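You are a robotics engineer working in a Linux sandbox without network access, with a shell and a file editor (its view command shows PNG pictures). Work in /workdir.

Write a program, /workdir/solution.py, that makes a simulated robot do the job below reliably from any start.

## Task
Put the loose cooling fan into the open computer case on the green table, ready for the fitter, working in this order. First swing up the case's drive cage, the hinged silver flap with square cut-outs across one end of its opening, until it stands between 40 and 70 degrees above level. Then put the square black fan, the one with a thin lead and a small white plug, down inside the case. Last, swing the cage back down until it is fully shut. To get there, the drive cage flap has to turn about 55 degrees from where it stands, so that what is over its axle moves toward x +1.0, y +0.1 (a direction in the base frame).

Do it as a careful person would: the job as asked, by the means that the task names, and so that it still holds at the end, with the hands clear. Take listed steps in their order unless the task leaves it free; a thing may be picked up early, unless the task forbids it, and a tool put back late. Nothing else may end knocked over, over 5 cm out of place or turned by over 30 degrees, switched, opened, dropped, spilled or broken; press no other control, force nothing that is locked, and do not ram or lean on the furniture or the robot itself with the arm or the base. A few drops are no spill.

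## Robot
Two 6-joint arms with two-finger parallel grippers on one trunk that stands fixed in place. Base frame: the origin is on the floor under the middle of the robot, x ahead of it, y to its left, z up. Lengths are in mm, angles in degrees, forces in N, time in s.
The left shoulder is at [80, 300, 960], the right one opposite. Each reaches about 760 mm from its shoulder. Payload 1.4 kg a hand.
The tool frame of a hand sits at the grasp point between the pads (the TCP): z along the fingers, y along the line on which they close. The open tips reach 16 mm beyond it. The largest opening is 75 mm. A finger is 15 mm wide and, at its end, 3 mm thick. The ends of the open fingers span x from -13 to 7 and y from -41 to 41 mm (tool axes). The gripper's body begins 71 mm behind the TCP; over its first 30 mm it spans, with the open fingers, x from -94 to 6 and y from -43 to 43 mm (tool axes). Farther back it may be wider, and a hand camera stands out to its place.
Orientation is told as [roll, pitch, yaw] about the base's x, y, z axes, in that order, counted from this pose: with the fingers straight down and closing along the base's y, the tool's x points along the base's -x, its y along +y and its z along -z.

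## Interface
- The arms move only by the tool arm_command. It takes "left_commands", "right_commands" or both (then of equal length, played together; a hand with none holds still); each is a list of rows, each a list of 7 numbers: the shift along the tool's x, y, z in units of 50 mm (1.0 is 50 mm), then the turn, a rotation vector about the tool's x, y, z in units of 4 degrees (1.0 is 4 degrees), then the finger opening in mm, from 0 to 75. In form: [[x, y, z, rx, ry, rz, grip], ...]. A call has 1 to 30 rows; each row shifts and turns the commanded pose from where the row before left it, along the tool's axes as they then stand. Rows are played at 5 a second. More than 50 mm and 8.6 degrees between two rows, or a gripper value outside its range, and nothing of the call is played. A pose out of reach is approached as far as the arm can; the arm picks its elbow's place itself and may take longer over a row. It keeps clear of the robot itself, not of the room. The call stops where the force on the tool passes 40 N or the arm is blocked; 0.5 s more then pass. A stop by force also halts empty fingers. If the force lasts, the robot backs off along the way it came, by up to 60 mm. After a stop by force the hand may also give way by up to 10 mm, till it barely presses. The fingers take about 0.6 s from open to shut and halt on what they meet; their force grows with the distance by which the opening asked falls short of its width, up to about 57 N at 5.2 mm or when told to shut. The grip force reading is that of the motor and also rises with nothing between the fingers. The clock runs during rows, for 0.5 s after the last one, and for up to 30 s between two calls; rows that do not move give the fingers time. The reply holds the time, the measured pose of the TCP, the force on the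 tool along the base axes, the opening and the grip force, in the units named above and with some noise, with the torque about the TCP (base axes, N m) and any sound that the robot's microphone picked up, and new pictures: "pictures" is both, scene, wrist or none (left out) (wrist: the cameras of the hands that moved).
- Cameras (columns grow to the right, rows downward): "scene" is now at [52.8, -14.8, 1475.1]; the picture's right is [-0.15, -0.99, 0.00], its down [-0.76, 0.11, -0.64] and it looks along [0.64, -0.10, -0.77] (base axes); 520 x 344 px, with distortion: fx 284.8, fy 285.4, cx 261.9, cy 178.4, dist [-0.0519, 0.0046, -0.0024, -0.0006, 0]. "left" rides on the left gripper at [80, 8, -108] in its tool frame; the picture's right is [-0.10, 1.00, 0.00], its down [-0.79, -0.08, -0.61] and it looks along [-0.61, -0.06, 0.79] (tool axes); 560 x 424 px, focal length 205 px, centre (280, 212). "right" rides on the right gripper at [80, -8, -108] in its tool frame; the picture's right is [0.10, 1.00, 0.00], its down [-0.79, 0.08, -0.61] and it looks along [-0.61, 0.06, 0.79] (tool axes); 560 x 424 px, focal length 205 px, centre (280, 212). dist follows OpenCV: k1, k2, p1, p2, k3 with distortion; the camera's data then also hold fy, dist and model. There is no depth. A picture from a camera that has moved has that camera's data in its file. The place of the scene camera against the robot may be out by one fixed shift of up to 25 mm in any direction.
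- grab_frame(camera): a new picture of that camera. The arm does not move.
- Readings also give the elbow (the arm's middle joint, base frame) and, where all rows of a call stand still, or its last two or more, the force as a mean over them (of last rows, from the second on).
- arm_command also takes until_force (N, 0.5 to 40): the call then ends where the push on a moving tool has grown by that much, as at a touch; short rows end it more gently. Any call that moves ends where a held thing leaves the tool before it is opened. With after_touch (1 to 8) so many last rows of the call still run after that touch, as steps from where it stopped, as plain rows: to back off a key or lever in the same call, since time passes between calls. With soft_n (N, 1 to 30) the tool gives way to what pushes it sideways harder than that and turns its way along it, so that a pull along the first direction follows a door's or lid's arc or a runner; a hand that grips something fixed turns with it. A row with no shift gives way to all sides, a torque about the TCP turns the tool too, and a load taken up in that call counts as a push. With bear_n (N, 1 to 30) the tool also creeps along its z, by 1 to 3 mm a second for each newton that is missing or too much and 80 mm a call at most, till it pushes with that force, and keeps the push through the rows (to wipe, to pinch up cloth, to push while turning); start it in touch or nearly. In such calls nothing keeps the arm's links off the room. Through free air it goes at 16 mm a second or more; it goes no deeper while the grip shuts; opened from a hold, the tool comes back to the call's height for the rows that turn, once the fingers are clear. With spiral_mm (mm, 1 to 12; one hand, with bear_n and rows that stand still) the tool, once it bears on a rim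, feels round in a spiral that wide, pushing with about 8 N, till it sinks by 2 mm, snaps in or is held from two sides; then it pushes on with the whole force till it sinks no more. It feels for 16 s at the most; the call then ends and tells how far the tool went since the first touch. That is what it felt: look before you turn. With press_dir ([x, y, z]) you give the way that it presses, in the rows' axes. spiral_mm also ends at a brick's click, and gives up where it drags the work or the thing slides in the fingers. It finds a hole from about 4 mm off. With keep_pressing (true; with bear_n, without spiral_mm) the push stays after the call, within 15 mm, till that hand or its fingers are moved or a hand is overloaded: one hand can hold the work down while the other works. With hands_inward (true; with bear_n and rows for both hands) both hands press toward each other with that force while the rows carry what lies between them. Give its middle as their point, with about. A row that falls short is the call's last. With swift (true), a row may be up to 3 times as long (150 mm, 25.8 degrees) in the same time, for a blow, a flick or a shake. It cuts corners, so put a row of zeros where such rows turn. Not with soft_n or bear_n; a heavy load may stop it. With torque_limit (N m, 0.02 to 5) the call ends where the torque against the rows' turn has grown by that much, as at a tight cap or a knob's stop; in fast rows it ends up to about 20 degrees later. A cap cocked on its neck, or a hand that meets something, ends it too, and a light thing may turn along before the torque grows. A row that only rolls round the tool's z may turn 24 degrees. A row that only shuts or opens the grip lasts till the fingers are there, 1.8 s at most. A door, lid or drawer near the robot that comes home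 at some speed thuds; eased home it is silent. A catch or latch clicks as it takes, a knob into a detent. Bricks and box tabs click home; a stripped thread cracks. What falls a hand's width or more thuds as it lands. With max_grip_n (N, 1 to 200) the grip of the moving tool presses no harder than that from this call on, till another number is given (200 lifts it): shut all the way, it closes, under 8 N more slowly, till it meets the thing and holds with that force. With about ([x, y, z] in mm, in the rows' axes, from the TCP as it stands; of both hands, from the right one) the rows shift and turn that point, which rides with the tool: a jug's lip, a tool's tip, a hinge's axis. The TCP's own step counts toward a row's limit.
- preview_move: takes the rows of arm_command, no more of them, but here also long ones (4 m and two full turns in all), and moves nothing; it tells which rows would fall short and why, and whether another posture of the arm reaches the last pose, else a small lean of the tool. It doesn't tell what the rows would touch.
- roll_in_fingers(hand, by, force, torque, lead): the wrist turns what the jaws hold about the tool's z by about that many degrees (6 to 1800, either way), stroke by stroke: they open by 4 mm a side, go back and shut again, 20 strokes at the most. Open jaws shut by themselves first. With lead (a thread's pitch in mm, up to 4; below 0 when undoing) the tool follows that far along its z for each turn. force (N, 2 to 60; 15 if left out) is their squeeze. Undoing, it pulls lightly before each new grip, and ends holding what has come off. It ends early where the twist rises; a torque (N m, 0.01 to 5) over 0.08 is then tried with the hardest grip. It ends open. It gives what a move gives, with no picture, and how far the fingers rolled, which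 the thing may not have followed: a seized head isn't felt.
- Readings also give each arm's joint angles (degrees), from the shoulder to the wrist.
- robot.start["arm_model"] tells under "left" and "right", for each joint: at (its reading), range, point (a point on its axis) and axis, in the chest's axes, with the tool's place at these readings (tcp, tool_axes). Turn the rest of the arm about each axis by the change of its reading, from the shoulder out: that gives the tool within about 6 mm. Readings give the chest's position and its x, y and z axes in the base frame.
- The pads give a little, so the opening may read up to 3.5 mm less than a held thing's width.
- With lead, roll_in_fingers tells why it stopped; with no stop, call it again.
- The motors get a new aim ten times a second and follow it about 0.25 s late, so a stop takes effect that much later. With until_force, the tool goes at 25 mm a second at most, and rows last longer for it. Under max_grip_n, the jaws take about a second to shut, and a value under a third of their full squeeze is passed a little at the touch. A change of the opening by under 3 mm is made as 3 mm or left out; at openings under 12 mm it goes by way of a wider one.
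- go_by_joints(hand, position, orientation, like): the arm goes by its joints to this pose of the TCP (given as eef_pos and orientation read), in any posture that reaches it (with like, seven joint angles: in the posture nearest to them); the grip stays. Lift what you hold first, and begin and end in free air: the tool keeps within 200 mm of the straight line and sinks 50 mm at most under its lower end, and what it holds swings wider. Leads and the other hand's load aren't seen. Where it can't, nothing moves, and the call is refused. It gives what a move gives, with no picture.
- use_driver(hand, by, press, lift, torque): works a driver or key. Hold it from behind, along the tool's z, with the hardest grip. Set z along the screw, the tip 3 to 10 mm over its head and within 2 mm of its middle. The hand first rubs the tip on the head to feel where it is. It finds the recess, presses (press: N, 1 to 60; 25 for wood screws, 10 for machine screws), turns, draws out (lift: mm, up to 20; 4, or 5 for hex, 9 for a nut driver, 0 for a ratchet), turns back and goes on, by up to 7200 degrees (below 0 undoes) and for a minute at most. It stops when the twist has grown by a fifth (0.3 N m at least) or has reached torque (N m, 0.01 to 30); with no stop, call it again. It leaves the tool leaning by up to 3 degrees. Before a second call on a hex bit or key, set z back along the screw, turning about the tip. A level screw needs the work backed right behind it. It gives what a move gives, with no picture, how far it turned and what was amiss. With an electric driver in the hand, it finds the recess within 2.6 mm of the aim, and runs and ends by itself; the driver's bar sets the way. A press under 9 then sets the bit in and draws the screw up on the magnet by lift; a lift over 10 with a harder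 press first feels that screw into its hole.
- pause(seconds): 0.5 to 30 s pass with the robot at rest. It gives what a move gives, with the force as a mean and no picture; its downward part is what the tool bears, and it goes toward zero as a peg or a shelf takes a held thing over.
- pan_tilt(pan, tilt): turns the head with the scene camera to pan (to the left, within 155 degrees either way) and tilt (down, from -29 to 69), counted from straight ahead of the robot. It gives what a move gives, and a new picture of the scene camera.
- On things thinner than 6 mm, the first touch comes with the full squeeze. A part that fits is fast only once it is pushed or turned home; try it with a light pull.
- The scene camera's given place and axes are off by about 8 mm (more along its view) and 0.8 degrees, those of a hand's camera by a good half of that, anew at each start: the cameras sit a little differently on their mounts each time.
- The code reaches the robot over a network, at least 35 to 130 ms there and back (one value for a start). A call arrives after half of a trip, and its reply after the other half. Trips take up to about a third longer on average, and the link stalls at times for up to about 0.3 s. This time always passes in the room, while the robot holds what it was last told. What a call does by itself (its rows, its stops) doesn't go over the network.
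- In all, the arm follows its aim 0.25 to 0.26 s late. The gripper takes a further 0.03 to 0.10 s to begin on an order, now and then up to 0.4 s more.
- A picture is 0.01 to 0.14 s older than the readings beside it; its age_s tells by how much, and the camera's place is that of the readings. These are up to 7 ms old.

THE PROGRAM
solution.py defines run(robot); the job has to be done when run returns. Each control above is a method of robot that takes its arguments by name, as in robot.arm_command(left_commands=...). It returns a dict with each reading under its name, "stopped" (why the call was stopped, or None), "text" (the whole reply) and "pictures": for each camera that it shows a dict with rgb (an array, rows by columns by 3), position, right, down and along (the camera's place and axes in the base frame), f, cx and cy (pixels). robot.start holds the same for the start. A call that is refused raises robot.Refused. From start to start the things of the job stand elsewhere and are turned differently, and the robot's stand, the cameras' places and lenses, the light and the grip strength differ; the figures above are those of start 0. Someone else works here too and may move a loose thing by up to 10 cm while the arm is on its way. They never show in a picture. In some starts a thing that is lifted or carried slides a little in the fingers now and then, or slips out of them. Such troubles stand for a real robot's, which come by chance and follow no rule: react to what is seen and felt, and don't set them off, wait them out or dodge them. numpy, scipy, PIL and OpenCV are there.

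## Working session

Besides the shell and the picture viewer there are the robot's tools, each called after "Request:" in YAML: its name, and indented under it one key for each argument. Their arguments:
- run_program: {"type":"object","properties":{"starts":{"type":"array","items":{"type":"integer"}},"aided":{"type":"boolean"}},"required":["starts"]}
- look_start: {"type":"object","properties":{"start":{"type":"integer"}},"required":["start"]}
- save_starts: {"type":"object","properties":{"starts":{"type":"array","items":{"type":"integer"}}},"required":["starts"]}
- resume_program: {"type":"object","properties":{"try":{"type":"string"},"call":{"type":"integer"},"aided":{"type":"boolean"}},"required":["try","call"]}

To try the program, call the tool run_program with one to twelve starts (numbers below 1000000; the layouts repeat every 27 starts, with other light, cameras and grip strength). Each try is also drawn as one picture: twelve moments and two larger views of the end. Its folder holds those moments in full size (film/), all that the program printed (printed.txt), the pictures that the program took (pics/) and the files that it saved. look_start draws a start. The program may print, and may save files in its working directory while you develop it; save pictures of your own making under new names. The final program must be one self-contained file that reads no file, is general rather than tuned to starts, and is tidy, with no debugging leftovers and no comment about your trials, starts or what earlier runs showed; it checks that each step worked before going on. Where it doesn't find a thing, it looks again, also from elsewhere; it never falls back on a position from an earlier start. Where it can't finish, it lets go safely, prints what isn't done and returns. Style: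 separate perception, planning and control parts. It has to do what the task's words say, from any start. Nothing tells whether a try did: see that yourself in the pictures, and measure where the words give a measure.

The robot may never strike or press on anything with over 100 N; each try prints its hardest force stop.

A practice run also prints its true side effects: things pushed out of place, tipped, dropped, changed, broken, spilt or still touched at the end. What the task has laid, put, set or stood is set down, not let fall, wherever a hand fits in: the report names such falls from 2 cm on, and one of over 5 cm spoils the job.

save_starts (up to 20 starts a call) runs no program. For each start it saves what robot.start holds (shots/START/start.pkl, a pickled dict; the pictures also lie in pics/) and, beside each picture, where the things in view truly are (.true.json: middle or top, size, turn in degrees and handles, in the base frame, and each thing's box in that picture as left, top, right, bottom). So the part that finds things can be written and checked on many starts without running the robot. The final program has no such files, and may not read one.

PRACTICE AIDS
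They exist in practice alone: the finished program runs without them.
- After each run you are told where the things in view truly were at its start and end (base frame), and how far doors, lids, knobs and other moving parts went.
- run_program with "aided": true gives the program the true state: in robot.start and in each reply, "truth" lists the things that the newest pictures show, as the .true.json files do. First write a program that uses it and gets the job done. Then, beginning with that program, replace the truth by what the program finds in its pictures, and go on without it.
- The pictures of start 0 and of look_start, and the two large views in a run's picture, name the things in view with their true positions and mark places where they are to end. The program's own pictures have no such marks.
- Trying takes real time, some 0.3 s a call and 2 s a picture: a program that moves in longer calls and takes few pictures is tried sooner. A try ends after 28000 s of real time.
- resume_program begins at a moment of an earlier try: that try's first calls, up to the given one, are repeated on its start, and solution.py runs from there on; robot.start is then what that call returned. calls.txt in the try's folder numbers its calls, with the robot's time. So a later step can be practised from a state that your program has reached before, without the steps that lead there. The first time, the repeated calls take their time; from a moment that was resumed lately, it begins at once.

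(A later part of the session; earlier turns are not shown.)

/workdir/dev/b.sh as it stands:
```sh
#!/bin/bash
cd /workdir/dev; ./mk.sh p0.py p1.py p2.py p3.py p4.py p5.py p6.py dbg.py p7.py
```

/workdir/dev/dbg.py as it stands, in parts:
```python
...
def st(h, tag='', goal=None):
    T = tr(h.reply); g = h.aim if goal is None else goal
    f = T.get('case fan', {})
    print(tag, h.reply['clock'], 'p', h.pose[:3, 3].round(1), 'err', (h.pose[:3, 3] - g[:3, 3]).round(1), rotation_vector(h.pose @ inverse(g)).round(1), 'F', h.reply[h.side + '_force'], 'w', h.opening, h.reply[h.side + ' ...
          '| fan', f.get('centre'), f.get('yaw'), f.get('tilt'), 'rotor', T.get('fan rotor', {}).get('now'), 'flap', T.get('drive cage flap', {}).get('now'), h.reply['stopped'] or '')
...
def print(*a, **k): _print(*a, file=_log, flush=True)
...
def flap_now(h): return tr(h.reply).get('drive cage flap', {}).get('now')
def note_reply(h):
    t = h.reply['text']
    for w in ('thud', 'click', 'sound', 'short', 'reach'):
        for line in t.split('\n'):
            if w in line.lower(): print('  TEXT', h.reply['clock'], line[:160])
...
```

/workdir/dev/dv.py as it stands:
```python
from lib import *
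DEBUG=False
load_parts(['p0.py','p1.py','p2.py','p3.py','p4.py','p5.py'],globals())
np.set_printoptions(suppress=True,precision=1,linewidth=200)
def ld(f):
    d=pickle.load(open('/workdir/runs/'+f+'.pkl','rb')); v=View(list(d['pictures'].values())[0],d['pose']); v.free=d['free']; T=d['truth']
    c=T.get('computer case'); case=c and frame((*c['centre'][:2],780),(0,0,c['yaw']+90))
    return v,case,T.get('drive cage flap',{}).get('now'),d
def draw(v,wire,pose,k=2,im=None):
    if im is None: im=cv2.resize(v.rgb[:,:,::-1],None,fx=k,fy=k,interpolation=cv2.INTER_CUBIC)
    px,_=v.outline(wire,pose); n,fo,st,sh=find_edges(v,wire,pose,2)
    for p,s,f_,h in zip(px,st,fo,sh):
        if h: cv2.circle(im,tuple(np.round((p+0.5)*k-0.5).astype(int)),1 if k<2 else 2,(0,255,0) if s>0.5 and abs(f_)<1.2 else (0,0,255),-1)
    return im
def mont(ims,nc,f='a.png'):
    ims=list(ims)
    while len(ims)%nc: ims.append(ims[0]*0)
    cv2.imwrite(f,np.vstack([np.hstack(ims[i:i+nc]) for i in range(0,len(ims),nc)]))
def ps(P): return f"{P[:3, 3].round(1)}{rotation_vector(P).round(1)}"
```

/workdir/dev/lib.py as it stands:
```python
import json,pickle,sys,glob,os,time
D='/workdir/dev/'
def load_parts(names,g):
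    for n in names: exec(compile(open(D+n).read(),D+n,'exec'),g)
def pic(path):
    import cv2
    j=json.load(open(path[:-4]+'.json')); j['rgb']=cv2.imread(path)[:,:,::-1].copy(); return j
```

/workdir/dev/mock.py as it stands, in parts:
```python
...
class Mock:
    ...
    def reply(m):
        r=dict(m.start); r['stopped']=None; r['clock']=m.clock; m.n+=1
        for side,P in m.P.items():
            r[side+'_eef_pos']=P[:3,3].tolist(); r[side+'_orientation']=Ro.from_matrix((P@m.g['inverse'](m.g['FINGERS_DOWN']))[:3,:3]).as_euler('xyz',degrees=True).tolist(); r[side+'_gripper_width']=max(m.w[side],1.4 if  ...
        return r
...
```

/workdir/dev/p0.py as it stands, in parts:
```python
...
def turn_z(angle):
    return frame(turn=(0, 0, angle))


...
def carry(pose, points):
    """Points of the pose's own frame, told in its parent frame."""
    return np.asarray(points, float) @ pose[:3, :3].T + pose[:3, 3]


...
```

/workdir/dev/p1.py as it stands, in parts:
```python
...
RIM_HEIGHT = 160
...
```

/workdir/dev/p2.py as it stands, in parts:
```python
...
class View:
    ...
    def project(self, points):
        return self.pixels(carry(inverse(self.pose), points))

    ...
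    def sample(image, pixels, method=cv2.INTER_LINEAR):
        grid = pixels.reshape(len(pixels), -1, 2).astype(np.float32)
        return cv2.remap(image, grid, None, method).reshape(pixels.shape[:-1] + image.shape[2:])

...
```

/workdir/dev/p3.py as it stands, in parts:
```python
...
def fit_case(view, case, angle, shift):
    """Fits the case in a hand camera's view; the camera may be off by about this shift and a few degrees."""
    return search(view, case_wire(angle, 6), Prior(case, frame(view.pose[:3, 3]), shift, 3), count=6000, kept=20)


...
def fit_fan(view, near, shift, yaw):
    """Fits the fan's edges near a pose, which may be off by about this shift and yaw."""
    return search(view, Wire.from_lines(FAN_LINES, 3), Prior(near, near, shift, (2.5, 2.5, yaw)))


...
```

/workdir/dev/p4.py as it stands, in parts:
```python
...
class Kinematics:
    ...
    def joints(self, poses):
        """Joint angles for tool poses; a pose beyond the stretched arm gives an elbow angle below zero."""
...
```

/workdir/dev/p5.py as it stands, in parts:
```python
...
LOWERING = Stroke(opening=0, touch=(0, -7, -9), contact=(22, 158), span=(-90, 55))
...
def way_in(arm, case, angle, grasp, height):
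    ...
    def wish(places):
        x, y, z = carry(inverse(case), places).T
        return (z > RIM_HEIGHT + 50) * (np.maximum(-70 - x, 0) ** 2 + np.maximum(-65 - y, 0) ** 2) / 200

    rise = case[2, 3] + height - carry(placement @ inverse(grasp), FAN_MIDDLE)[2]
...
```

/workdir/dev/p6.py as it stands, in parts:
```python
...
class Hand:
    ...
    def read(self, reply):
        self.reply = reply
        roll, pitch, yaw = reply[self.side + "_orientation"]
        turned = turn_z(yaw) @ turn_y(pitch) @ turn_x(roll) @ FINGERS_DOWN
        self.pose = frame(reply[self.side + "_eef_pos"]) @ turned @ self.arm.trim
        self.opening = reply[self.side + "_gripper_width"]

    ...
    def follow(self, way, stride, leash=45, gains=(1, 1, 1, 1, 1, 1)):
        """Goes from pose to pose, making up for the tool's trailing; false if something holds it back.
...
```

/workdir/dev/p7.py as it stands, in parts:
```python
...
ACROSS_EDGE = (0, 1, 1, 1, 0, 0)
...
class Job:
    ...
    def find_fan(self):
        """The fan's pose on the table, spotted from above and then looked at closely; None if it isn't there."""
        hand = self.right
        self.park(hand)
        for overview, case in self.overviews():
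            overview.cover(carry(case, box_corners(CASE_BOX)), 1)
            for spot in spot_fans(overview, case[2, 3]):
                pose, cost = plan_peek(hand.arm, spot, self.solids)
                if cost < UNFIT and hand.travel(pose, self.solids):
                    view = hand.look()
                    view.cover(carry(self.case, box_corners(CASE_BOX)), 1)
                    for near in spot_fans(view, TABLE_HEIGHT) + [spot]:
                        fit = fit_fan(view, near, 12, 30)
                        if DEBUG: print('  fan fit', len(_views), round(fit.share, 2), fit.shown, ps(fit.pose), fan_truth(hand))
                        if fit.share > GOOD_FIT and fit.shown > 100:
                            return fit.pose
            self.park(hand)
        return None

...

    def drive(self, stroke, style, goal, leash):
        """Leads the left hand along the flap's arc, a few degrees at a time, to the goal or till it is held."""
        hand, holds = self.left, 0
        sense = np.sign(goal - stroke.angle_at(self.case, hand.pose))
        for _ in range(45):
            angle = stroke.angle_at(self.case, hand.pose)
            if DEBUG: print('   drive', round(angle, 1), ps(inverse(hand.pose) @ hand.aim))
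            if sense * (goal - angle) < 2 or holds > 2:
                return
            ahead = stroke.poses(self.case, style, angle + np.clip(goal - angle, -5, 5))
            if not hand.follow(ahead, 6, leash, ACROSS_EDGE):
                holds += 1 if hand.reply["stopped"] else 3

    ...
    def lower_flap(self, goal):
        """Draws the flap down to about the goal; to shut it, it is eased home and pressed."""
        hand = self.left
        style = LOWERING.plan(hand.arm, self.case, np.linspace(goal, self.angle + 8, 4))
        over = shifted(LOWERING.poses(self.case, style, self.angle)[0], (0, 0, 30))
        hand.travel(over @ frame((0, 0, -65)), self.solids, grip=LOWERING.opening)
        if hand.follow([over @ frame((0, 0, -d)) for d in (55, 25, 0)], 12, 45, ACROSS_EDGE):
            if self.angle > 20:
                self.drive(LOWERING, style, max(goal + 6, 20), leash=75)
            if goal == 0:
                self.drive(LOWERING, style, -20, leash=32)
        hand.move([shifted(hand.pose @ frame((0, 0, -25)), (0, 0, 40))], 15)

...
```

View /workdir/dev/a.png

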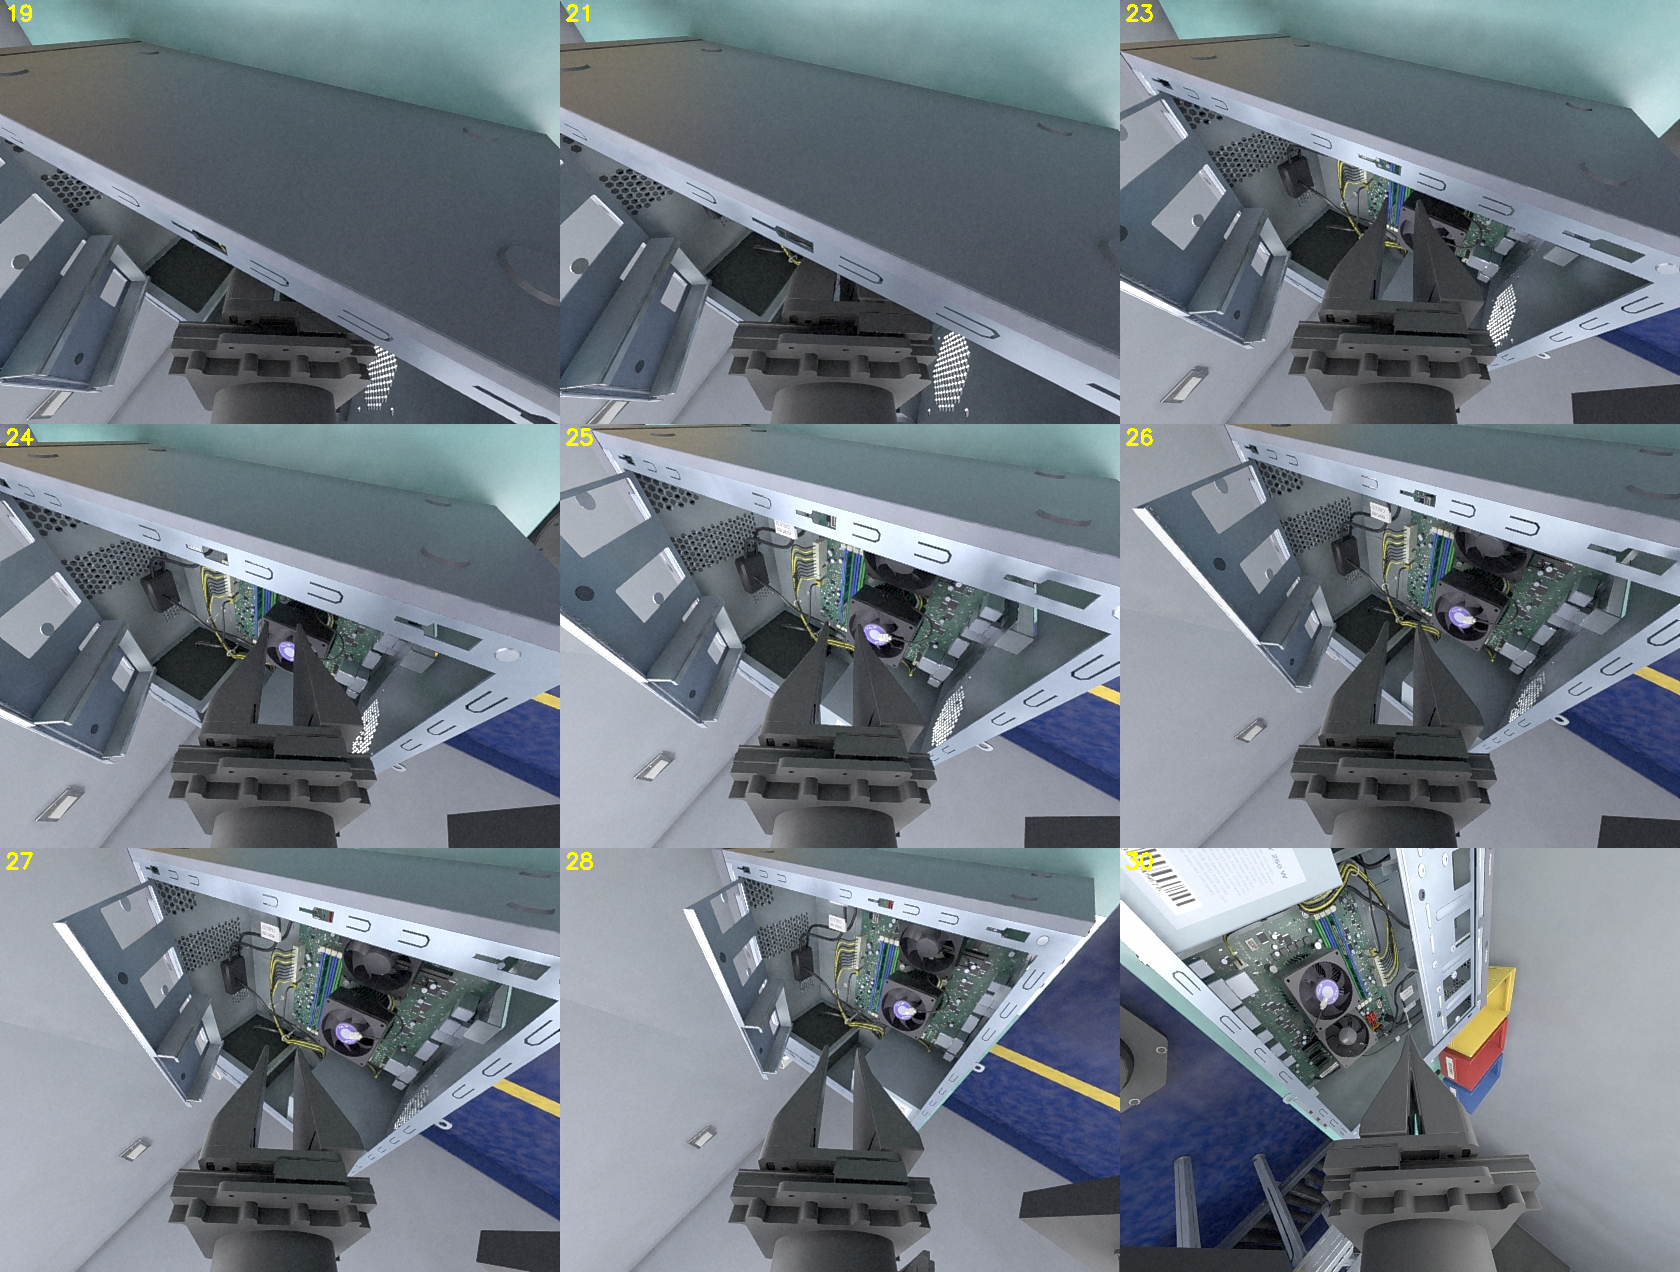

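```bash
cd /workdir/dev; grep -v "drive\|calib" ../runs/015_start24/log.txt | cut -c1-200 | tail -32; cat > e11.py <<'E'
from dv import *
import sys
ims=[]
for f in sys.argv[1:]:
    v,case,fl,d=ld(f)
    T=d['truth']; print(f,T.get('case fan'))
    # rectified top view at height z
    for z in (30,):
        U,V=np.meshgrid(np.arange(190,-190,-0.5),np.arange(100,-200,-0.5),indexing='ij')
        P=carry(case,np.dstack([U,V,0*U+z]))
        fit=fit_case(v,case,None,6)
        P=carry(fit.pose,np.dstack([U,V,0*U+z]))
        im=v.sample(v.rgb[:,:,::-1].copy(),v.project(P),cv2.INTER_CUBIC)
        im=(255*(im/255.)**0.6).astype(np.uint8)
        for u in range(-150,151,50): cv2.putText(im,str(u),(0,int((190-u)*2)),0,0.4,(0,255,255),1)
        for w in range(-150,51,50): cv2.putText(im,str(w),(int((100-w)*2)-10,12),0,0.4,(0,255,255),1)
        ims.append(im)
mont(ims,len(ims))
E
ls ../runs/015_start24/*.pkl | tail -3; python3 e11.py 015_start15/v04 015_start15/v29 015_start24/v30
```

```text
  case fit 9 0.88 142
     trim [-2.8  0.2 -3.2] [670.8 175.2 793.3][ 0.  -0.  -1.9]
way in 350 45 fan [-36. -70. 331.] t76 true [-32. -73. 329.] t78 plug [ 17. -38. 179.]
  case fit 10 0.88 138
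     trim [-3.2  0.3 -3.3] [669.  175.3 795.2][-0.  -0.  -1.9]
way in 289.0530194335676 43 fan [-54. -62. 288.] t71 true [-53. -66. 286.] t73 plug [ -1. -29. 137.]
  case fit 11 0.9 224
     trim [-3.1  0.5 -3.5] [670.5 175.8 795.6][-0.  -0.  -1.9]
way in 228.06669973465526 44 fan [-64. -64. 228.] t63 true [-62. -69. 227.] t64 plug [ -7. -30.  69.]
  case fit 12 0.87 160
     trim [-3.3  0.4 -3.7] [673.2 175.7 792.8][-0.  -0.  -1.9]
way in 166.99933416391286 42 fan [-72. -77. 189.] t54 true [-71. -81. 188.] t56 plug [-11. -34.  26.]
  down 13 True err [-0.5  0.6 -0.9][0.2 0.6 0.1] w 1.4 fan [-68. -92. 166.] t51 true [-68. -98. 166.] t53 fit 0.88 158 [-1. -1.  0.]
  down 14 True err [ 0.1 -0.2 -0.5][-0.2  0.3 -0.1] w 1.4 fan [-67. -93. 167.] t51 true [-67. -99. 167.] t53 fit 0.87 162 [-1. -2.  0.]
  down 15 True err [  0.4   0.  -17.3][-1.3  1.4 -0.1] w 1.4 fan [-68. -94. 130.] t50 true [ -68. -101.  129.] t53 fit 0.78 157 [-3. -2. -3.]
  down 16 True err [-1.  -1.6 14.6][ 0.9 -1.6 -0.2] w 1.1 fan [-52. -93. 141.] t53 true [-51. -99. 140.] t55 fit 0.78 160 [-1. -1. -1.]
  down 17 True err [2.  0.5 3.7][ 0.2 -0.5 -0.3] w 1.1 fan [ -49. -107.  110.] t49 true [ -50. -113.  111.] t51 fit 0.81 169 [-3. -2. -1.]
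  down 18 True err [-1.4 -0.1 -4.9][-0.3  0.6  0.1] w 1.4 fan [ -38. -122.   82.] t48 true [ -38. -128.   82.] t50 fit 0.57 173 [11. -9.  3.]
  down 19 True err [ 5.9 -0.4 12. ][ 1.  -1.6  0.4] w 1.4 fan [ -44. -122.   78.] t47 true [ -43. -131.   80.] t48 fit 0.64 158 [ 12. -11.   4.]
  down 20 True err [ 7.1  0.3 10.6][ 1.2 -2.   0.4] w 1.4 fan [ -42. -121.   77.] t47 true [ -43. -130.   79.] t47 fit 0.47 145 [-24.   5.  -1.]
out 21 true [653.0, 49.0, 829.0] y162.0 t12
out 22 true [653.0, 49.0, 829.0] y162.0 t12
out 23 true [653.0, 49.0, 829.0] y162.0 t12 plug [669.0, 137.0, 804.0]
out 24 true [653.0, 49.0, 829.0] y162.0 t12 plug [669.0, 137.0, 804.0]
out 25 true [653.0, 49.0, 829.0] y162.0 t12 plug [669.0, 137.0, 804.0]
  case fit 27 0.79 203
     trim [0.3 1.9 0.4] [684.3 171.2 777.2][-0.  -0.  -1.9]
flap 55.5 0.9 true 55.5
  TEXT 240.4 heard: thud
  case fit 28 0.85 184
     trim [0.4 1.9 0.5] [683.8 170.9 778.3][-0.   0.  -1.9]
flap 0.0 0.88 true -0.0
../runs/015_start24/v26.pkl
../runs/015_start24/v27.pkl
../runs/015_start24/v28.pkl
015_start15/v04 {'name': 'case fan', 'centre': [490.0, -212.0, 792.0], 'size': [80.0, 80.0, 25.0], 'yaw': 120.0, 'tilt': 0, 'foot_top_z': [780.0, 805.0]}
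015_start15/v29 {'name': 'case fan', 'centre': [565.0, -31.0, 825.0], 'size': [80.0, 80.0, 25.0], 'yaw': -90.0, 'tilt': 28, 'foot_top_z': [794.0, 855.0]}Traceback (most recent call last):
  File "/workdir/dev/e11.py", line 5, in <module>
    v,case,fl,d=ld(f)
                ~~^^^
  File "/workdir/dev/dv.py", line 6, in ld
    d=pickle.load(open('/workdir/runs/'+f+'.pkl','rb')); v=View(list(d['pictures'].values())[0],d['pose']); v.free=d['free']; T=d['truth']
                  ~~~~^^^^^^^^^^^^^^^^^^^^^^^^^^^^^^^^
FileNotFoundError: [Errno 2] No such file or directory: '/workdir/runs/015_start24/v30.pkl'
```

View /workdir/dev/a.png

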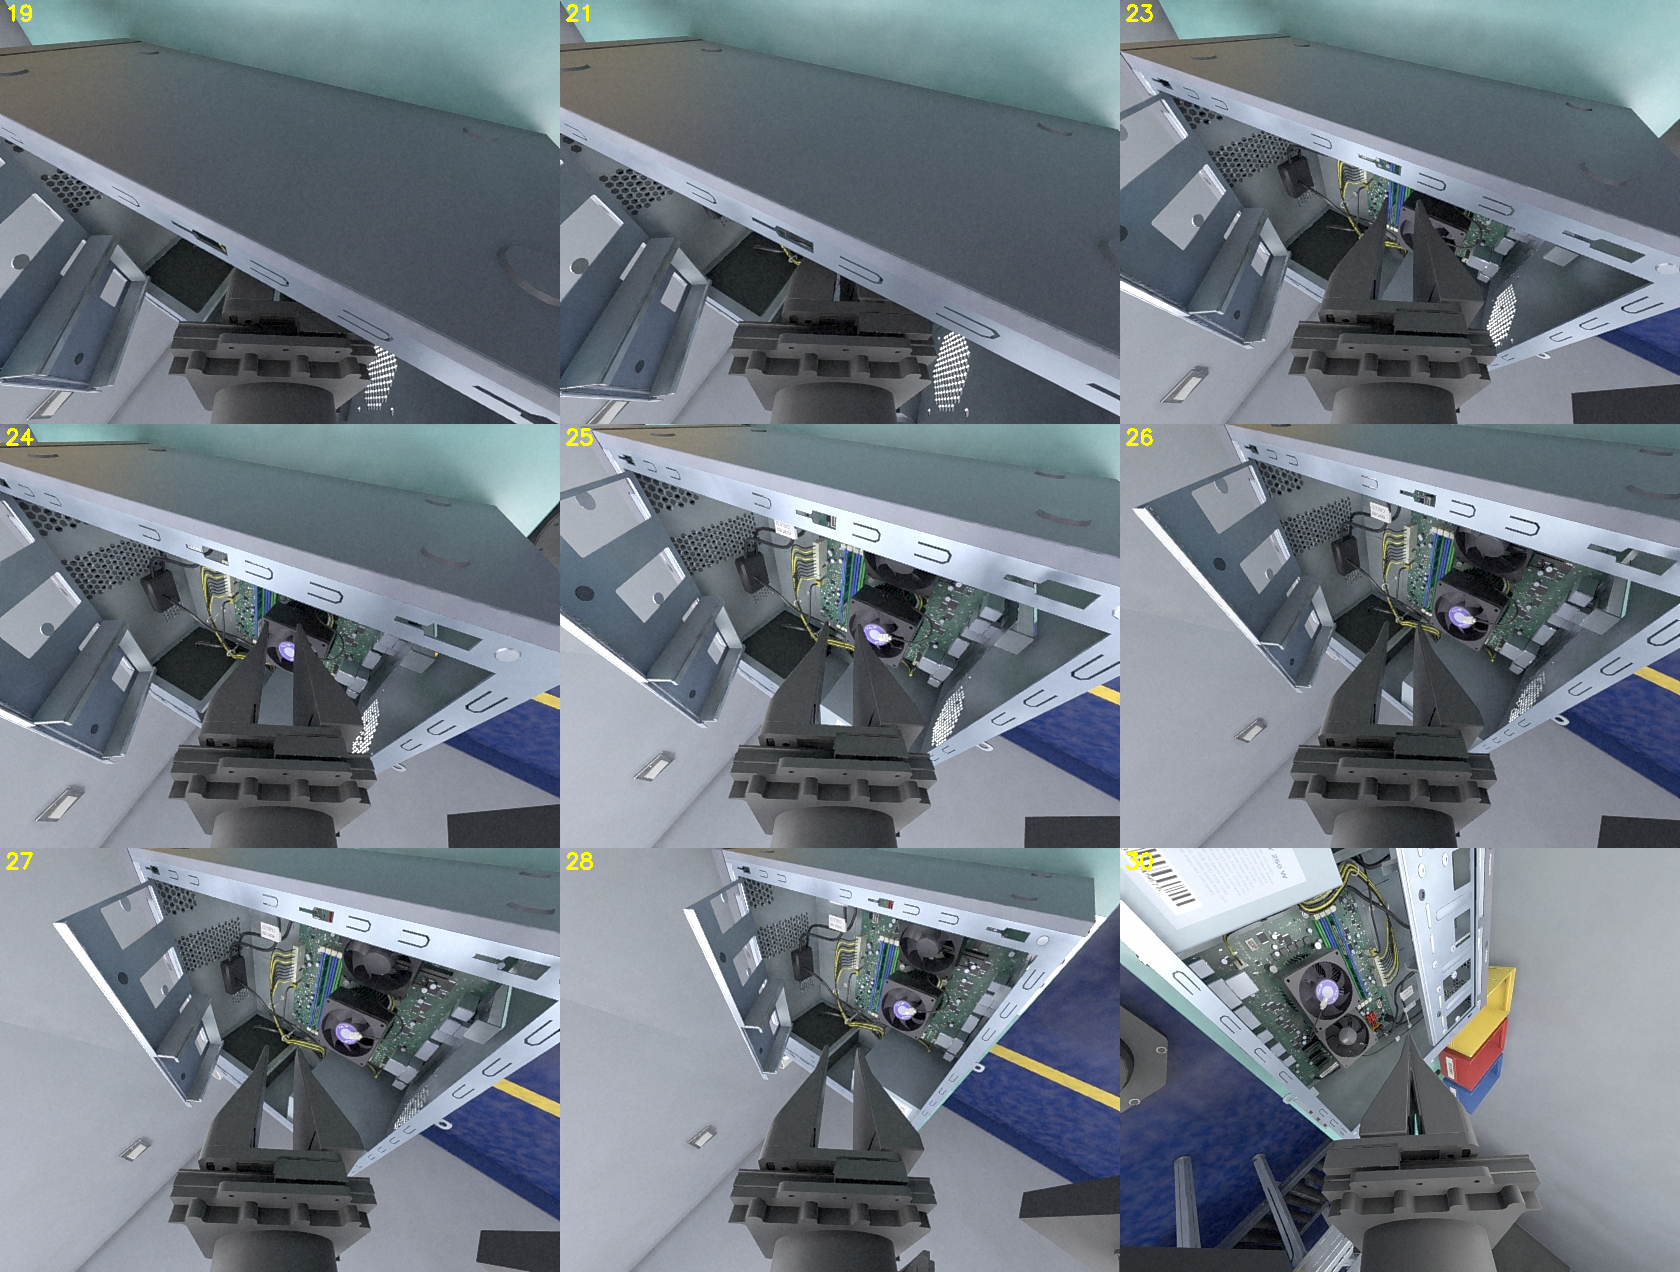

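```bash
cd /workdir/dev; python3 e11.py 015_start15/v04 015_start15/v29 015_start24/v27
```

```text
015_start15/v04 {'name': 'case fan', 'centre': [490.0, -212.0, 792.0], 'size': [80.0, 80.0, 25.0], 'yaw': 120.0, 'tilt': 0, 'foot_top_z': [780.0, 805.0]}
015_start15/v29 {'name': 'case fan', 'centre': [565.0, -31.0, 825.0], 'size': [80.0, 80.0, 25.0], 'yaw': -90.0, 'tilt': 28, 'foot_top_z': [794.0, 855.0]}
015_start24/v27 {'name': 'case fan', 'centre': [653.0, 49.0, 829.0], 'size': [80.0, 80.0, 25.0], 'yaw': 162.0, 'tilt': 12, 'foot_top_z': [808.0, 851.0]}
```

View /workdir/dev/a.png

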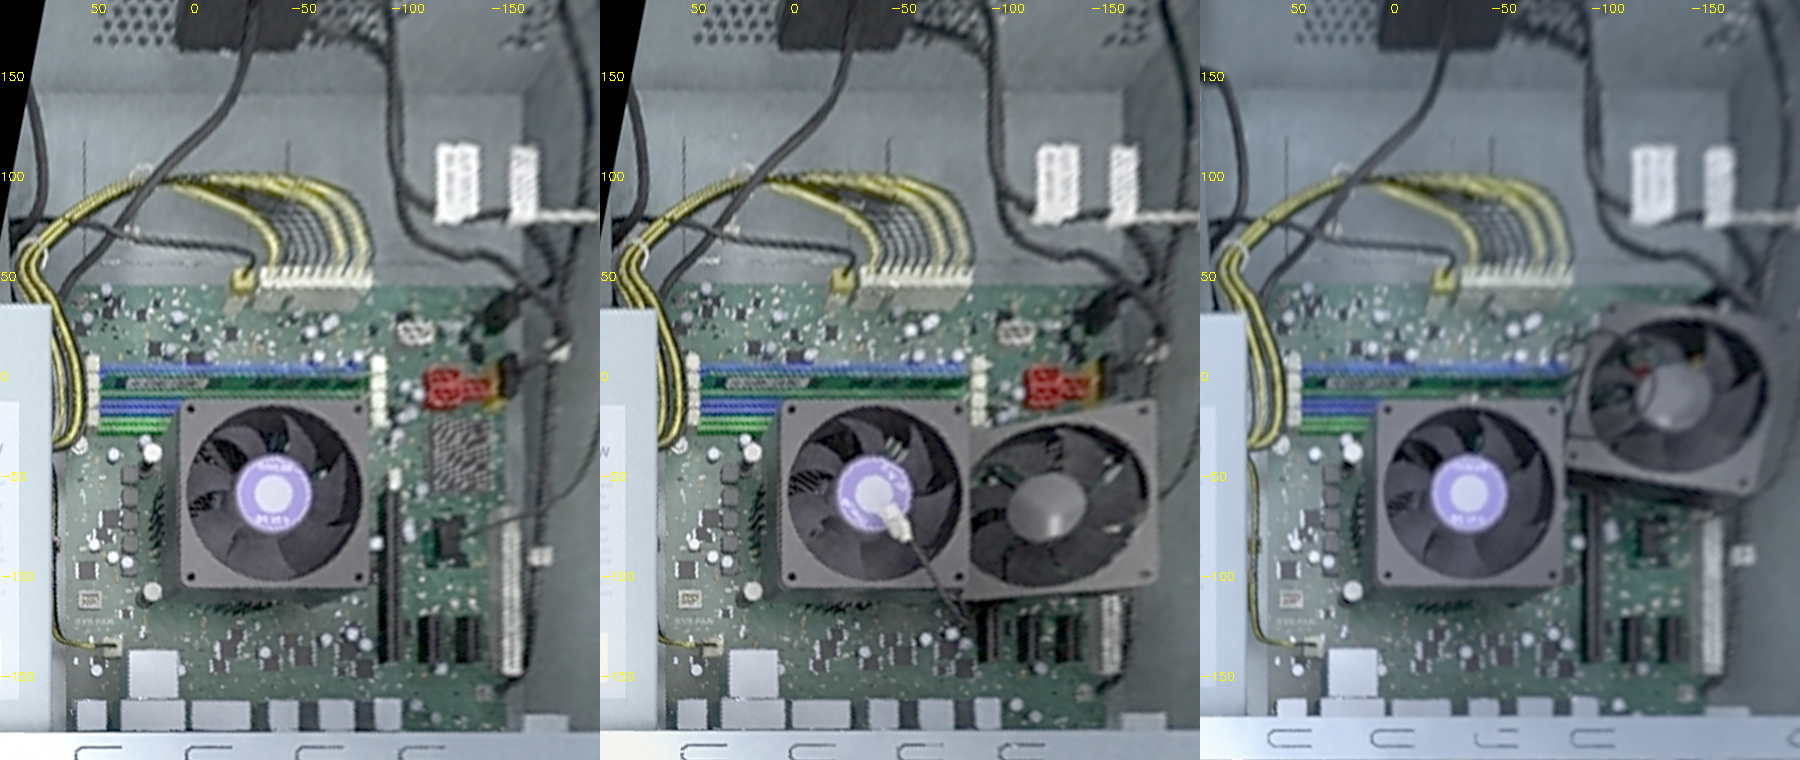

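```bash
cd /workdir/runs; tail -32 015_start15/log.txt | cut -c1-120; tail -25 015_start24/log.txt | cut -c1-120; head -c 900 015_start15/calls.txt
```

```text
  down 20 True err [ 2.5  0.6 13.6][ 0.7 -1.4 -0. ] w 1.6 fan [ -74. -122.   64.] t26 true [ -73. -122.   64.] t28 fit 0
  down 21 True err [2.7 1.2 8.9][ 0.8 -1.6 -0.1] w 1.6 fan [ -73. -122.   60.] t26 true [ -72. -121.   60.] t27 fit 0.78
out 22 true [565.0, -31.0, 825.0] y-90.0 t28
out 23 true [565.0, -31.0, 825.0] y-90.0 t28
out 24 true [565.0, -31.0, 825.0] y-90.0 t28
out 25 true [565.0, -31.0, 825.0] y-90.0 t28 plug [551.0, 54.0, 858.0]
out 26 true [565.0, -31.0, 825.0] y-90.0 t28 plug [551.0, 54.0, 858.0]
out 27 true [565.0, -31.0, 825.0] y-90.0 t28 plug [551.0, 54.0, 858.0]
  case fit 29 0.79 189
     trim [ 0.6 -1.8  1.7] [635.6  81.3 780.4][-0.  -0.  -0.1]
flap 56.5 0.82 true 56.6
   drive 62.9 [ 1.2 -4.9  4. ][ 0.8 -0.2  0.3]
   drive 58.0 [ 1.3 -5.6  4.4][ 0.5 -0.3  0.2]
   drive 55.0 [ 1.2 -8.3  0. ][ 1.9 -0.1  0.5]
   drive 50.1 [ 0.8 -7.4 -2. ][2.  0.2 0.1]
   drive 44.1 [ 1.4 -4.8 -2.1][ 1.6  0.3 -0.1]
   drive 38.2 [ 1.7 -2.7 -2.6][ 1.1  0.4 -0.2]
   drive 33.3 [ 0.5 -2.6 -3.6][0.8 0.4 0.1]
   drive 27.2 [ 0.5 -0.2 -3.7][ 0.4  0.3 -0. ]
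   drive 21.9 [ 0.2  0.6 -3.4][ 0.4  0.1 -0.1]
   drive 21.9 [ 0.2  0.6 -3.4][ 0.4  0.1 -0.1]
   drive 17.3 [-0.4 -0.3 -2.8][ 0.6  0.1 -0.2]
   drive 14.8 [-0.8 -5.4 -0.1][1.2 0.  0.1]
   drive 14.2 [ -0.7 -15.2   3.4][2.3 0.1 0.2]
   drive 10.9 [ -0.9 -18.5   5.8][ 2.6 -0.1  0.4]
   drive 5.7 [ -0.6 -17.9   5.6][ 2.4 -0.1  0.5]
  TEXT 250.5 heard: thud
   drive 2.7 [ -0.4 -22.3   7.1][ 3.  -0.   0.3]
   drive 2.5 [ -0.3 -33.2   9.7][4.6 0.  0.6]
  case fit 30 0.81 186
     trim [ 0.6 -1.7  1.7] [635.2  80.8 780.6][-0.   0.  -0.1]
flap 0.0 0.9 true -0.0
out 25 true [653.0, 49.0, 829.0] y162.0 t12 plug [669.0, 137.0, 804.0]
  case fit 27 0.79 203
     trim [0.3 1.9 0.4] [684.3 171.2 777.2][-0.  -0.  -1.9]
flap 55.5 0.9 true 55.5
   drive 62.5 [ 2.4 -7.1  2.7][ 0.9 -0.1  0.2]
   drive 58.5 [  2.4 -11.3   3.3][ 0.8 -0.1  0.2]
   drive 56.4 [  1.8 -17.6  -0.5][ 3.2 -0.1 -0.2]
   drive 51.6 [  2.4 -18.7  -0.6][ 3.6  0.3 -0.4]
   drive 46.4 [  4.  -18.5  -0.4][ 3.2  0.4 -0.4]
   drive 38.5 [  2.5 -11.1  -1.2][ 1.7  0.4 -0.2]
   drive 28.8 [ 0.9  0.  -3.1][ 0.5  0.3 -0.3]
   drive 23.0 [ 0.8  1.9 -3.4][ 0.4  0.3 -0.4]
   drive 21.0 [ 0.2 -0.5 -3.9][ 0.8  0.3 -0.3]
   drive 21.0 [ 0.2 -0.5 -3.9][ 0.8  0.3 -0.3]
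   drive 17.0 [-0.7 -2.5 -3. ][ 0.9  0.  -0.1]
   drive 14.4 [ 0.1 -7.6 -0.6][ 1.5  0.1 -0. ]
   drive 12.5 [ -0.1 -14.    3.1][ 2.2  0.  -0.1]
   drive 9.4 [  0.1 -17.6   6. ][ 2.4  0.  -0.3]
  TEXT 240.4 heard: thud
   drive 4.7 [ -0.5 -18.3   6.2][ 2.6 -0.2 -0.2]
   drive 4.3 [ -0.7 -28.7   9.2][ 4.1 -0.2 -0.2]
   drive 4.3 [ -0.6 -40.3  10.8][ 5.7 -0.2 -0.1]
  case fit 28 0.85 184
     trim [0.4 1.9 0.5] [683.8 170.9 778.3][-0.   0.  -1.9]
flap 0.0 0.88 true -0.0
1 1.8 s arm_command
2 2.5 s arm_command
3 5.3 s arm_command
4 7.0 s arm_command
5 7.8 s arm_command
6 10.0 s arm_command
7 10.7 s arm_command
8 12.6 s pan_tilt
9 22.3 s arm_command
10 23.1 s arm_command
11 27.6 s arm_command
12 28.4 s arm_command
13 31.5 s arm_command
14 32.3 s arm_command
15 33.2 s arm_command
16 34.2 s arm_command
17 35.1 s arm_command
18 36.1 s arm_command
19 37.1 s arm_command
20 38.0 s arm_command
21 39.0 s arm_command
22 39.9 s arm_command
23 40.9 s arm_command
24 42.0 s arm_command
25 42.9 s arm_command
26 44.0 s arm_command
27 44.9 s arm_command
28 45.9 s arm_command
29 46.8 s arm_command
30 47.8 s arm_command
31 48.7 s arm_command
32 49.7 s arm_command
33 50.8 s arm_command
34 51.8 s arm_command
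35 52.8 s arm_command
36 53.7 s arm_command
37 54.8 s arm_command
38 55.7 s arm_command
39 56.7 s arm_command
40 57.7 s arm_command
41 58.6 s arm_command
42 59.8 s arm_c
```

```bash
cd /workdir/dev; python3 - <<'E'
import re
s=open('dbg.py').read()
s=s.replace("def note_reply(h):\n","_j = open('joints.txt', 'w')\ndef note_reply(h):\n    a, p = h.arm.joints(np.array([h.aim, h.pose])); _print(int(h.side == 'right'), h.reply['clock'], int(bool(h.reply['stopped'])), h.opening, *a.round(3), *p.round(3), *h.reply[h.side + '_force'], file=_j, flush=True)\n")
open('dbg.py','w').write(s)
s=open('p7.py').read()
s=s.replace("def drive(self, stroke, style, goal, leash):","def drive(self, stroke, style, goal, leash, stride=6):")
s=s.replace("hand.follow(ahead, 6, leash, ACROSS_EDGE)","hand.follow(ahead, stride, leash, ACROSS_EDGE)")
s=s.replace("self.drive(LOWERING, style, -20, leash=32)","self.drive(LOWERING, style, -20, leash=32, stride=1.2)")
s=s.replace("""                        fit = fit_fan(view, near, 12, 30)
""","""                        fits = [fit_fan(view, near @ turn_z(yaw), 12, 15) for yaw in (-30, 0, 30)]
                        fit = max(fits, key=lambda fit: fit.merit)
""")
open('p7.py','w').write(s)
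s=open('p5.py').read()
s=s.replace("""        return (z > RIM_HEIGHT + 50) * (np.maximum(-70 - x, 0) ** 2 + np.maximum(-65 - y, 0) ** 2) / 200
""","""        lane = np.interp(z, (RIM_HEIGHT + 110, RIM_HEIGHT + 170), (-95, -68))
        return (z > RIM_HEIGHT + 50) * (np.maximum(-70 - x, 0) ** 2 + (y - lane) ** 2) / 200
""")
open('p5.py','w').write(s)
E
./b.sh; python3 mock.py 2 6; grep "grasp\|way" /tmp/mock/log.txt | cut -c1-100
```

```text
2 calls 142 pics 31 clock 190 worst slack 2.3 cpu 6
6 calls 146 pics 31 clock 194 worst slack 2.3 cpu 6
grasp (270, 0, -35) 41
way up 11
way in 53
way in 350 53 fan [-60. -64. 350.] t72 true [  65. -295.   14.] t2 plug [ -30. -414.    2.]
way in 289.39297244560623 52 fan [-59. -79. 289.] t72 true [  65. -295.   14.] t2 plug [ -30. -414. 
way in 228.78594489121255 51 fan [-57. -94. 229.] t63 true [  65. -295.   14.] t2 plug [ -30. -414. 
way in 168.1789173368191 51 fan [-57. -94. 168.] t60 true [  65. -295.   14.] t2 plug [ -30. -414.  
```

Request:
run_program:
  starts: [2,6,17,18]
  aided: true

```text
start 2: the program ran to its end; ended at 269 s after 153 calls; force stops 0; side effects: none; picture: runs/016_start2/film.png
truly, at the start (base frame, mm): drive cage flap middle [613.0, 296.0, 932.0], turned to -0.0 degrees (shut 0.0, open 95.0); case fan middle [564.0, -46.0, 792.0], turned -151.0 degrees; computer case middle [522.0, 309.0, 860.0], turned -85.0 degrees; processor fan rotor middle [453.0, 283.0, 844.0], turned to -0.0 degrees (shut 0.0, open 360.0); card slot cover middle [358.0, 186.0, 841.0], turned -85.0 degrees; low-profile memory module middle [525.0, 289.0, 805.0], turned -85.0 degrees; fan plug middle [470.0, -104.0, 783.0], turned -180.0 degrees; dust brush middle [677.0, -210.0, 786.0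], turned -180.0 degrees; graphics card middle [692.0, -342.0, 787.0], turned -180.0 degrees; fan rotor middle [564.0, -46.0, 794.0], turned to -0.0 degrees (shut 0.0, open 360.0); fan lead middle [502.0, -14.0, 781.0]; top grey drawer cabinet drawer middle [528.0, -230.0, 537.0], slid to 0.0 (shut 0.0, open 315.0); pass stamp middle [680.0, -30.0, 815.0], turned -100.0 degrees; top blue drawer cabinet drawer middle [528.0, 110.0, 537.0], slid to 0.0 (shut 0.0, open 315.0)
truly, at the end (base frame, mm): drive cage flap middle [613.0, 296.0, 932.0], turned to -0.0 degrees (shut 0.0, open 95.0); case fan middle [524.0, 193.0, 821.0], turned -78.0 degrees; computer case middle [522.0, 309.0, 860.0], turned -85.0 degrees; power supply fan rotor middle [347.0, 417.0, 883.0], turned to -0.0 degrees (shut 0.0, open 360.0); processor fan rotor middle [453.0, 283.0, 844.0], turned to 1.8 degrees (shut 0.0, open 360.0); card slot cover middle [358.0, 186.0, 841.0], turned -85.0 degrees; fan lead middle [494.0, 266.0, 843.0]; low-profile memory module middle [525.0, 289.0, 805.0], turned -85.0 degrees; kitchen scale middle [530.0, 620.0, 789.0], turned -90.0 degrees; graphics card middle [692.0, -342.0, 787.0], turned -180.0 degrees; fan rotor middle [524.0, 193.0, 823.0], turned to -2.8 degrees (shut 0.0, open 360.0)
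truly, parts that move: drive cage flap turns from 0 (shut) to 95 (open) degrees: -0 at the start, -0 to 57.5 on the way, -0 at the end; processor fan rotor turns from 0 (shut) to 360 (open) degrees: -0 at the start, -0 to 5.4 on the way, 1.8 at the end; fan rotor turns from 0 (shut) to 360 (open) degrees: -0 at the start, -2.8 to 19.6 on the way, -2.8 at the end; top grey drawer cabinet drawer slides from 0 (shut) to 315 (open) mm: 0 at the start, 0 to 0 on the way, 0 at the end; top blue drawer cabinet drawer slides from 0 (shut) to 315 (open) mm: 0 at the start, 0 to 0 on the way, 0 at the end; power supply fan rotor turns from 0 (shut) to 360 (open) degrees: 0 at the start, 0 to 0 on the way, -0 at the end; kitchen scale tare button slides from 0 (shut) to 2 (open) mm: -0 at the start, -0 to -0 on the way, -0 at the end

start 6: the program ran to its end; ended at 257 s after 157 calls; force stops 0; side effects: none; picture: runs/016_start6/film.png
truly, at the start (base frame, mm): drive cage flap middle [637.0, 272.0, 932.0], turned to -0.0 degrees (shut 0.0, open 95.0); case fan middle [579.0, 2.0, 794.0], turned 121.0 degrees; computer case middle [550.0, 303.0, 860.0], turned -97.0 degrees; processor fan rotor middle [477.0, 291.0, 844.0], turned to -0.0 degrees (shut 0.0, open 360.0); card slot cover middle [365.0, 216.0, 841.0], turned -97.0 degrees; power supply fan rotor middle [400.0, 444.0, 883.0], turned to 0.0 degrees (shut 0.0, open 360.0); low-profile memory module middle [550.0, 283.0, 805.0], turned -97.0 degrees; fan plug middle [470.0, -104.0, 782.0], turned 180.0 degrees; dust brush middle [677.0, -210.0, 786.0], turned -180.0 degrees; graphics card middle [692.0, -342.0, 787.0], turned -180.0 degrees; fan lead middle [554.0, -45.0, 782.0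]; kitchen scale middle [530.0, 620.0, 789.0], turned -90.0 degrees; fan rotor middle [579.0, 2.0, 796.0], turned to 0.0 degrees (shut 0.0, open 360.0); top grey drawer cabinet drawer middle [528.0, -230.0, 537.0], slid to 0.0 (shut 0.0, open 315.0); pass stamp middle [680.0, -30.0, 815.0], turned -100.0 degrees; top blue drawer cabinet drawer middle [528.0, 110.0, 537.0], slid to 0.0 (shut 0.0, open 315.0)
truly, at the end (base frame, mm): drive cage flap middle [637.0, 272.0, 932.0], turned to -0.0 degrees (shut 0.0, open 95.0); case fan middle [518.0, 188.0, 822.0], turned 177.0 degrees; computer case middle [550.0, 303.0, 860.0], turned -97.0 degrees; card slot cover middle [365.0, 216.0, 841.0], turned -97.0 degrees; processor fan rotor middle [477.0, 291.0, 844.0], turned to -0.0 degrees (shut 0.0, open 360.0); kitchen scale middle [530.0, 620.0, 789.0], turned -90.0 degrees; low-profile memory module middle [550.0, 283.0, 805.0], turned -97.0 degrees; graphics card middle [692.0, -342.0, 787.0], turned -180.0 degrees; fan lead middle [509.0, 211.0, 804.0]; fan rotor middle [517.0, 188.0, 824.0], turned to -2.0 degrees (shut 0.0, open 360.0); dust brush middle [677.0, -210.0, 786.0], turned -180.0 degrees
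truly, parts that move: drive cage flap turns from 0 (shut) to 95 (open) degrees: -0 at the start, -0 to 58.7 on the way, -0 at the end; processor fan rotor turns from 0 (shut) to 360 (open) degrees: -0 at the start, -0 to -0 on the way, -0 at the end; power supply fan rotor turns from 0 (shut) to 360 (open) degrees: 0 at the start, 0 to 0 on the way, -0 at the end; fan rotor turns from 0 (shut) to 360 (open) degrees: 0 at the start, -2 to 11.3 on the way, -2 at the end; top grey drawer cabinet drawer slides from 0 (shut) to 315 (open) mm: 0 at the start, 0 to 0 on the way, 0 at the end; top blue drawer cabinet drawer slides from 0 (shut) to 315 (open) mm: 0 at the start, 0 to 0 on the way, 0 at the end

start 17: the program ran to its end; ended at 273 s after 162 calls; force stops 0; side effects: none; picture: runs/016_start17/film.png
truly, at the start (base frame, mm): drive cage flap middle [622.0, 278.0, 932.0], turned to -0.0 degrees (shut 0.0, open 95.0); case fan middle [586.0, -117.0, 794.0], turned 92.0 degrees; computer case middle [534.0, 305.0, 860.0], turned -94.0 degrees; processor fan rotor middle [462.0, 290.0, 844.0], turned to -0.0 degrees (shut 0.0, open 360.0); card slot cover middle [353.0, 209.0, 841.0], turned -94.0 degrees; power supply fan rotor middle [378.0, 439.0, 883.0], turned to 0.0 degrees (shut 0.0, open 360.0); low-profile memory module middle [535.0, 285.0, 805.0], turned -94.0 degrees; fan plug middle [471.0, -105.0, 783.0], turned 171.0 degrees; fan lead middle [551.0, -140.0, 785.0]; fan rotor middle [586.0, -117.0, 795.0], turned to 0.0 degrees (shut 0.0, open 360.0); dust brush middle [677.0, -210.0, 786.0], turned -180.0 degrees; graphics card middle [692.0, -342.0, 787.0], turned -180.0 degrees; kitchen scale middle [530.0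, 620.0, 789.0], turned -90.0 degrees; top grey drawer cabinet drawer middle [528.0, -230.0, 537.0], slid to 0.0 (shut 0.0, open 315.0); pass stamp middle [680.0, -30.0, 815.0], turned -100.0 degrees; top blue drawer cabinet drawer middle [528.0, 110.0, 537.0], slid to 0.0 (shut 0.0, open 315.0)
truly, at the end (base frame, mm): drive cage flap middle [622.0, 278.0, 932.0], turned to -0.0 degrees (shut 0.0, open 95.0); case fan middle [535.0, 209.0, 825.0], turned -51.0 degrees; computer case middle [534.0, 305.0, 860.0], turned -94.0 degrees; power supply fan rotor middle [378.0, 439.0, 883.0], turned to -0.0 degrees (shut 0.0, open 360.0); processor fan rotor middle [462.0, 290.0, 844.0], turned to 0.0 degrees (shut 0.0, open 360.0); card slot cover middle [353.0, 209.0, 841.0], turned -94.0 degrees; kitchen scale middle [530.0, 620.0, 789.0], turned -90.0 degrees; low-profile memory module middle [535.0, 285.0, 805.0], turned -94.0 degrees; fan lead middle [524.0, 240.0, 814.0]; graphics card middle [692.0, -342.0, 787.0], turned -180.0 degrees; fan rotor middle [535.0, 208.0, 826.0], turned to -31.3 degrees (shut 0.0, open 360.0)
truly, parts that move: drive cage flap turns from 0 (shut) to 95 (open) degrees: -0 at the start, -0 to 57.7 on the way, -0 at the end; processor fan rotor turns from 0 (shut) to 360 (open) degrees: -0 at the start, -0 to -0 on the way, 0 at the end; power supply fan rotor turns from 0 (shut) to 360 (open) degrees: 0 at the start, 0 to 0 on the way, -0 at the end; fan rotor turns from 0 (shut) to 360 (open) degrees: 0 at the start, -31.8 to 0 on the way, -31.3 at the end; top grey drawer cabinet drawer slides from 0 (shut) to 315 (open) mm: 0 at the start, 0 to 0 on the way, 0 at the end; top blue drawer cabinet drawer slides from 0 (shut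) to 315 (open) mm: 0 at the start, 0 to 0 on the way, 0 at the end; kitchen scale tare button slides from 0 (shut) to 2 (open) mm: -0 at the start, -0 to -0 on the way, -0 at the end

start 18: the program ran to its end; ended at 367 s after 236 calls; force stops 0; side effects: case fan was let fall 2 cm into its place; picture: runs/016_start18/film.png
truly, at the start (base frame, mm): drive cage flap middle [775.0, 111.0, 932.0], turned to -0.0 degrees (shut 0.0, open 95.0); case fan middle [676.0, -173.0, 792.0], turned -58.0 degrees; computer case middle [685.0, 132.0, 860.0], turned -90.0 degrees; power supply fan rotor middle [519.0, 254.0, 883.0], turned to 0.0 degrees (shut 0.0, open 360.0); fan plug middle [570.0, -254.0, 783.0], turned 180.0 degrees; fan lead middle [564.0, -187.0, 782.0]; processor fan rotor middle [614.0, 111.0, 844.0], turned to -0.0 degrees (shut 0.0, open 360.0); card slot cover middle [512.0, 22.0, 841.0], turned -90.0 degrees; kitchen scale middle [630.0, 470.0, 789.0], turned -90.0 degrees; fan rotor middle [676.0, -173.0, 794.0], turned to 0.0 degrees (shut 0.0, open 360.0); low-profile memory module middle [687.0, 112.0, 805.0], turned -90.0 degrees; dust brush middle [777.0, -360.0, 786.0], turned -180.0 degrees; pass stamp middle [780.0, -180.0, 815.0], turned -100.0 degrees; top grey drawer cabinet drawer middle [628.0, -380.0, 537.0], slid to 0.0 (shut 0.0, open 315.0); graphics card middle [792.0, -492.0, 787.0], turned -180.0 degrees
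truly, at the end (base frame, mm): drive cage flap middle [775.0, 111.0, 932.0], turned to -0.0 degrees (shut 0.0, open 95.0); case fan middle [636.0, 10.0, 826.0], turned -25.0 degrees; computer case middle [685.0, 132.0, 860.0], turned -90.0 degrees; power supply fan rotor middle [519.0, 254.0, 883.0], turned to 0.0 degrees (shut 0.0, open 360.0); kitchen scale tare button middle [544.0, 415.0, 799.0], slid to -0.0 (shut 0.0, open 2.0); kitchen scale middle [630.0, 470.0, 789.0], turned -90.0 degrees
truly, parts that move: drive cage flap turns from 0 (shut) to 95 (open) degrees: -0 at the start, -0 to 57.2 on the way, -0 at the end; power supply fan rotor turns from 0 (shut) to 360 (open) degrees: 0 at the start, 0 to 0 on the way, 0 at the end; processor fan rotor turns from 0 (shut) to 360 (open) degrees: -0 at the start, -0 to -0 on the way, 0 at the end; fan rotor turns from 0 (shut) to 360 (open) degrees: 0 at the start, -3.8 to 4 on the way, 2.3 at the end; top grey drawer cabinet drawer slides from 0 (shut) to 315 (open) mm: 0 at the start, 0 to 0 on the way, 0 at the end; kitchen scale tare button slides from 0 (shut) to 2 (open) mm: -0 at the start, -0 to -0 on the way, -0 at the end; top blue drawer cabinet drawer slides from 0 (shut) to 315 (open) mm: 0 at the start, 0 to 0 on the way, 0 at the end
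```

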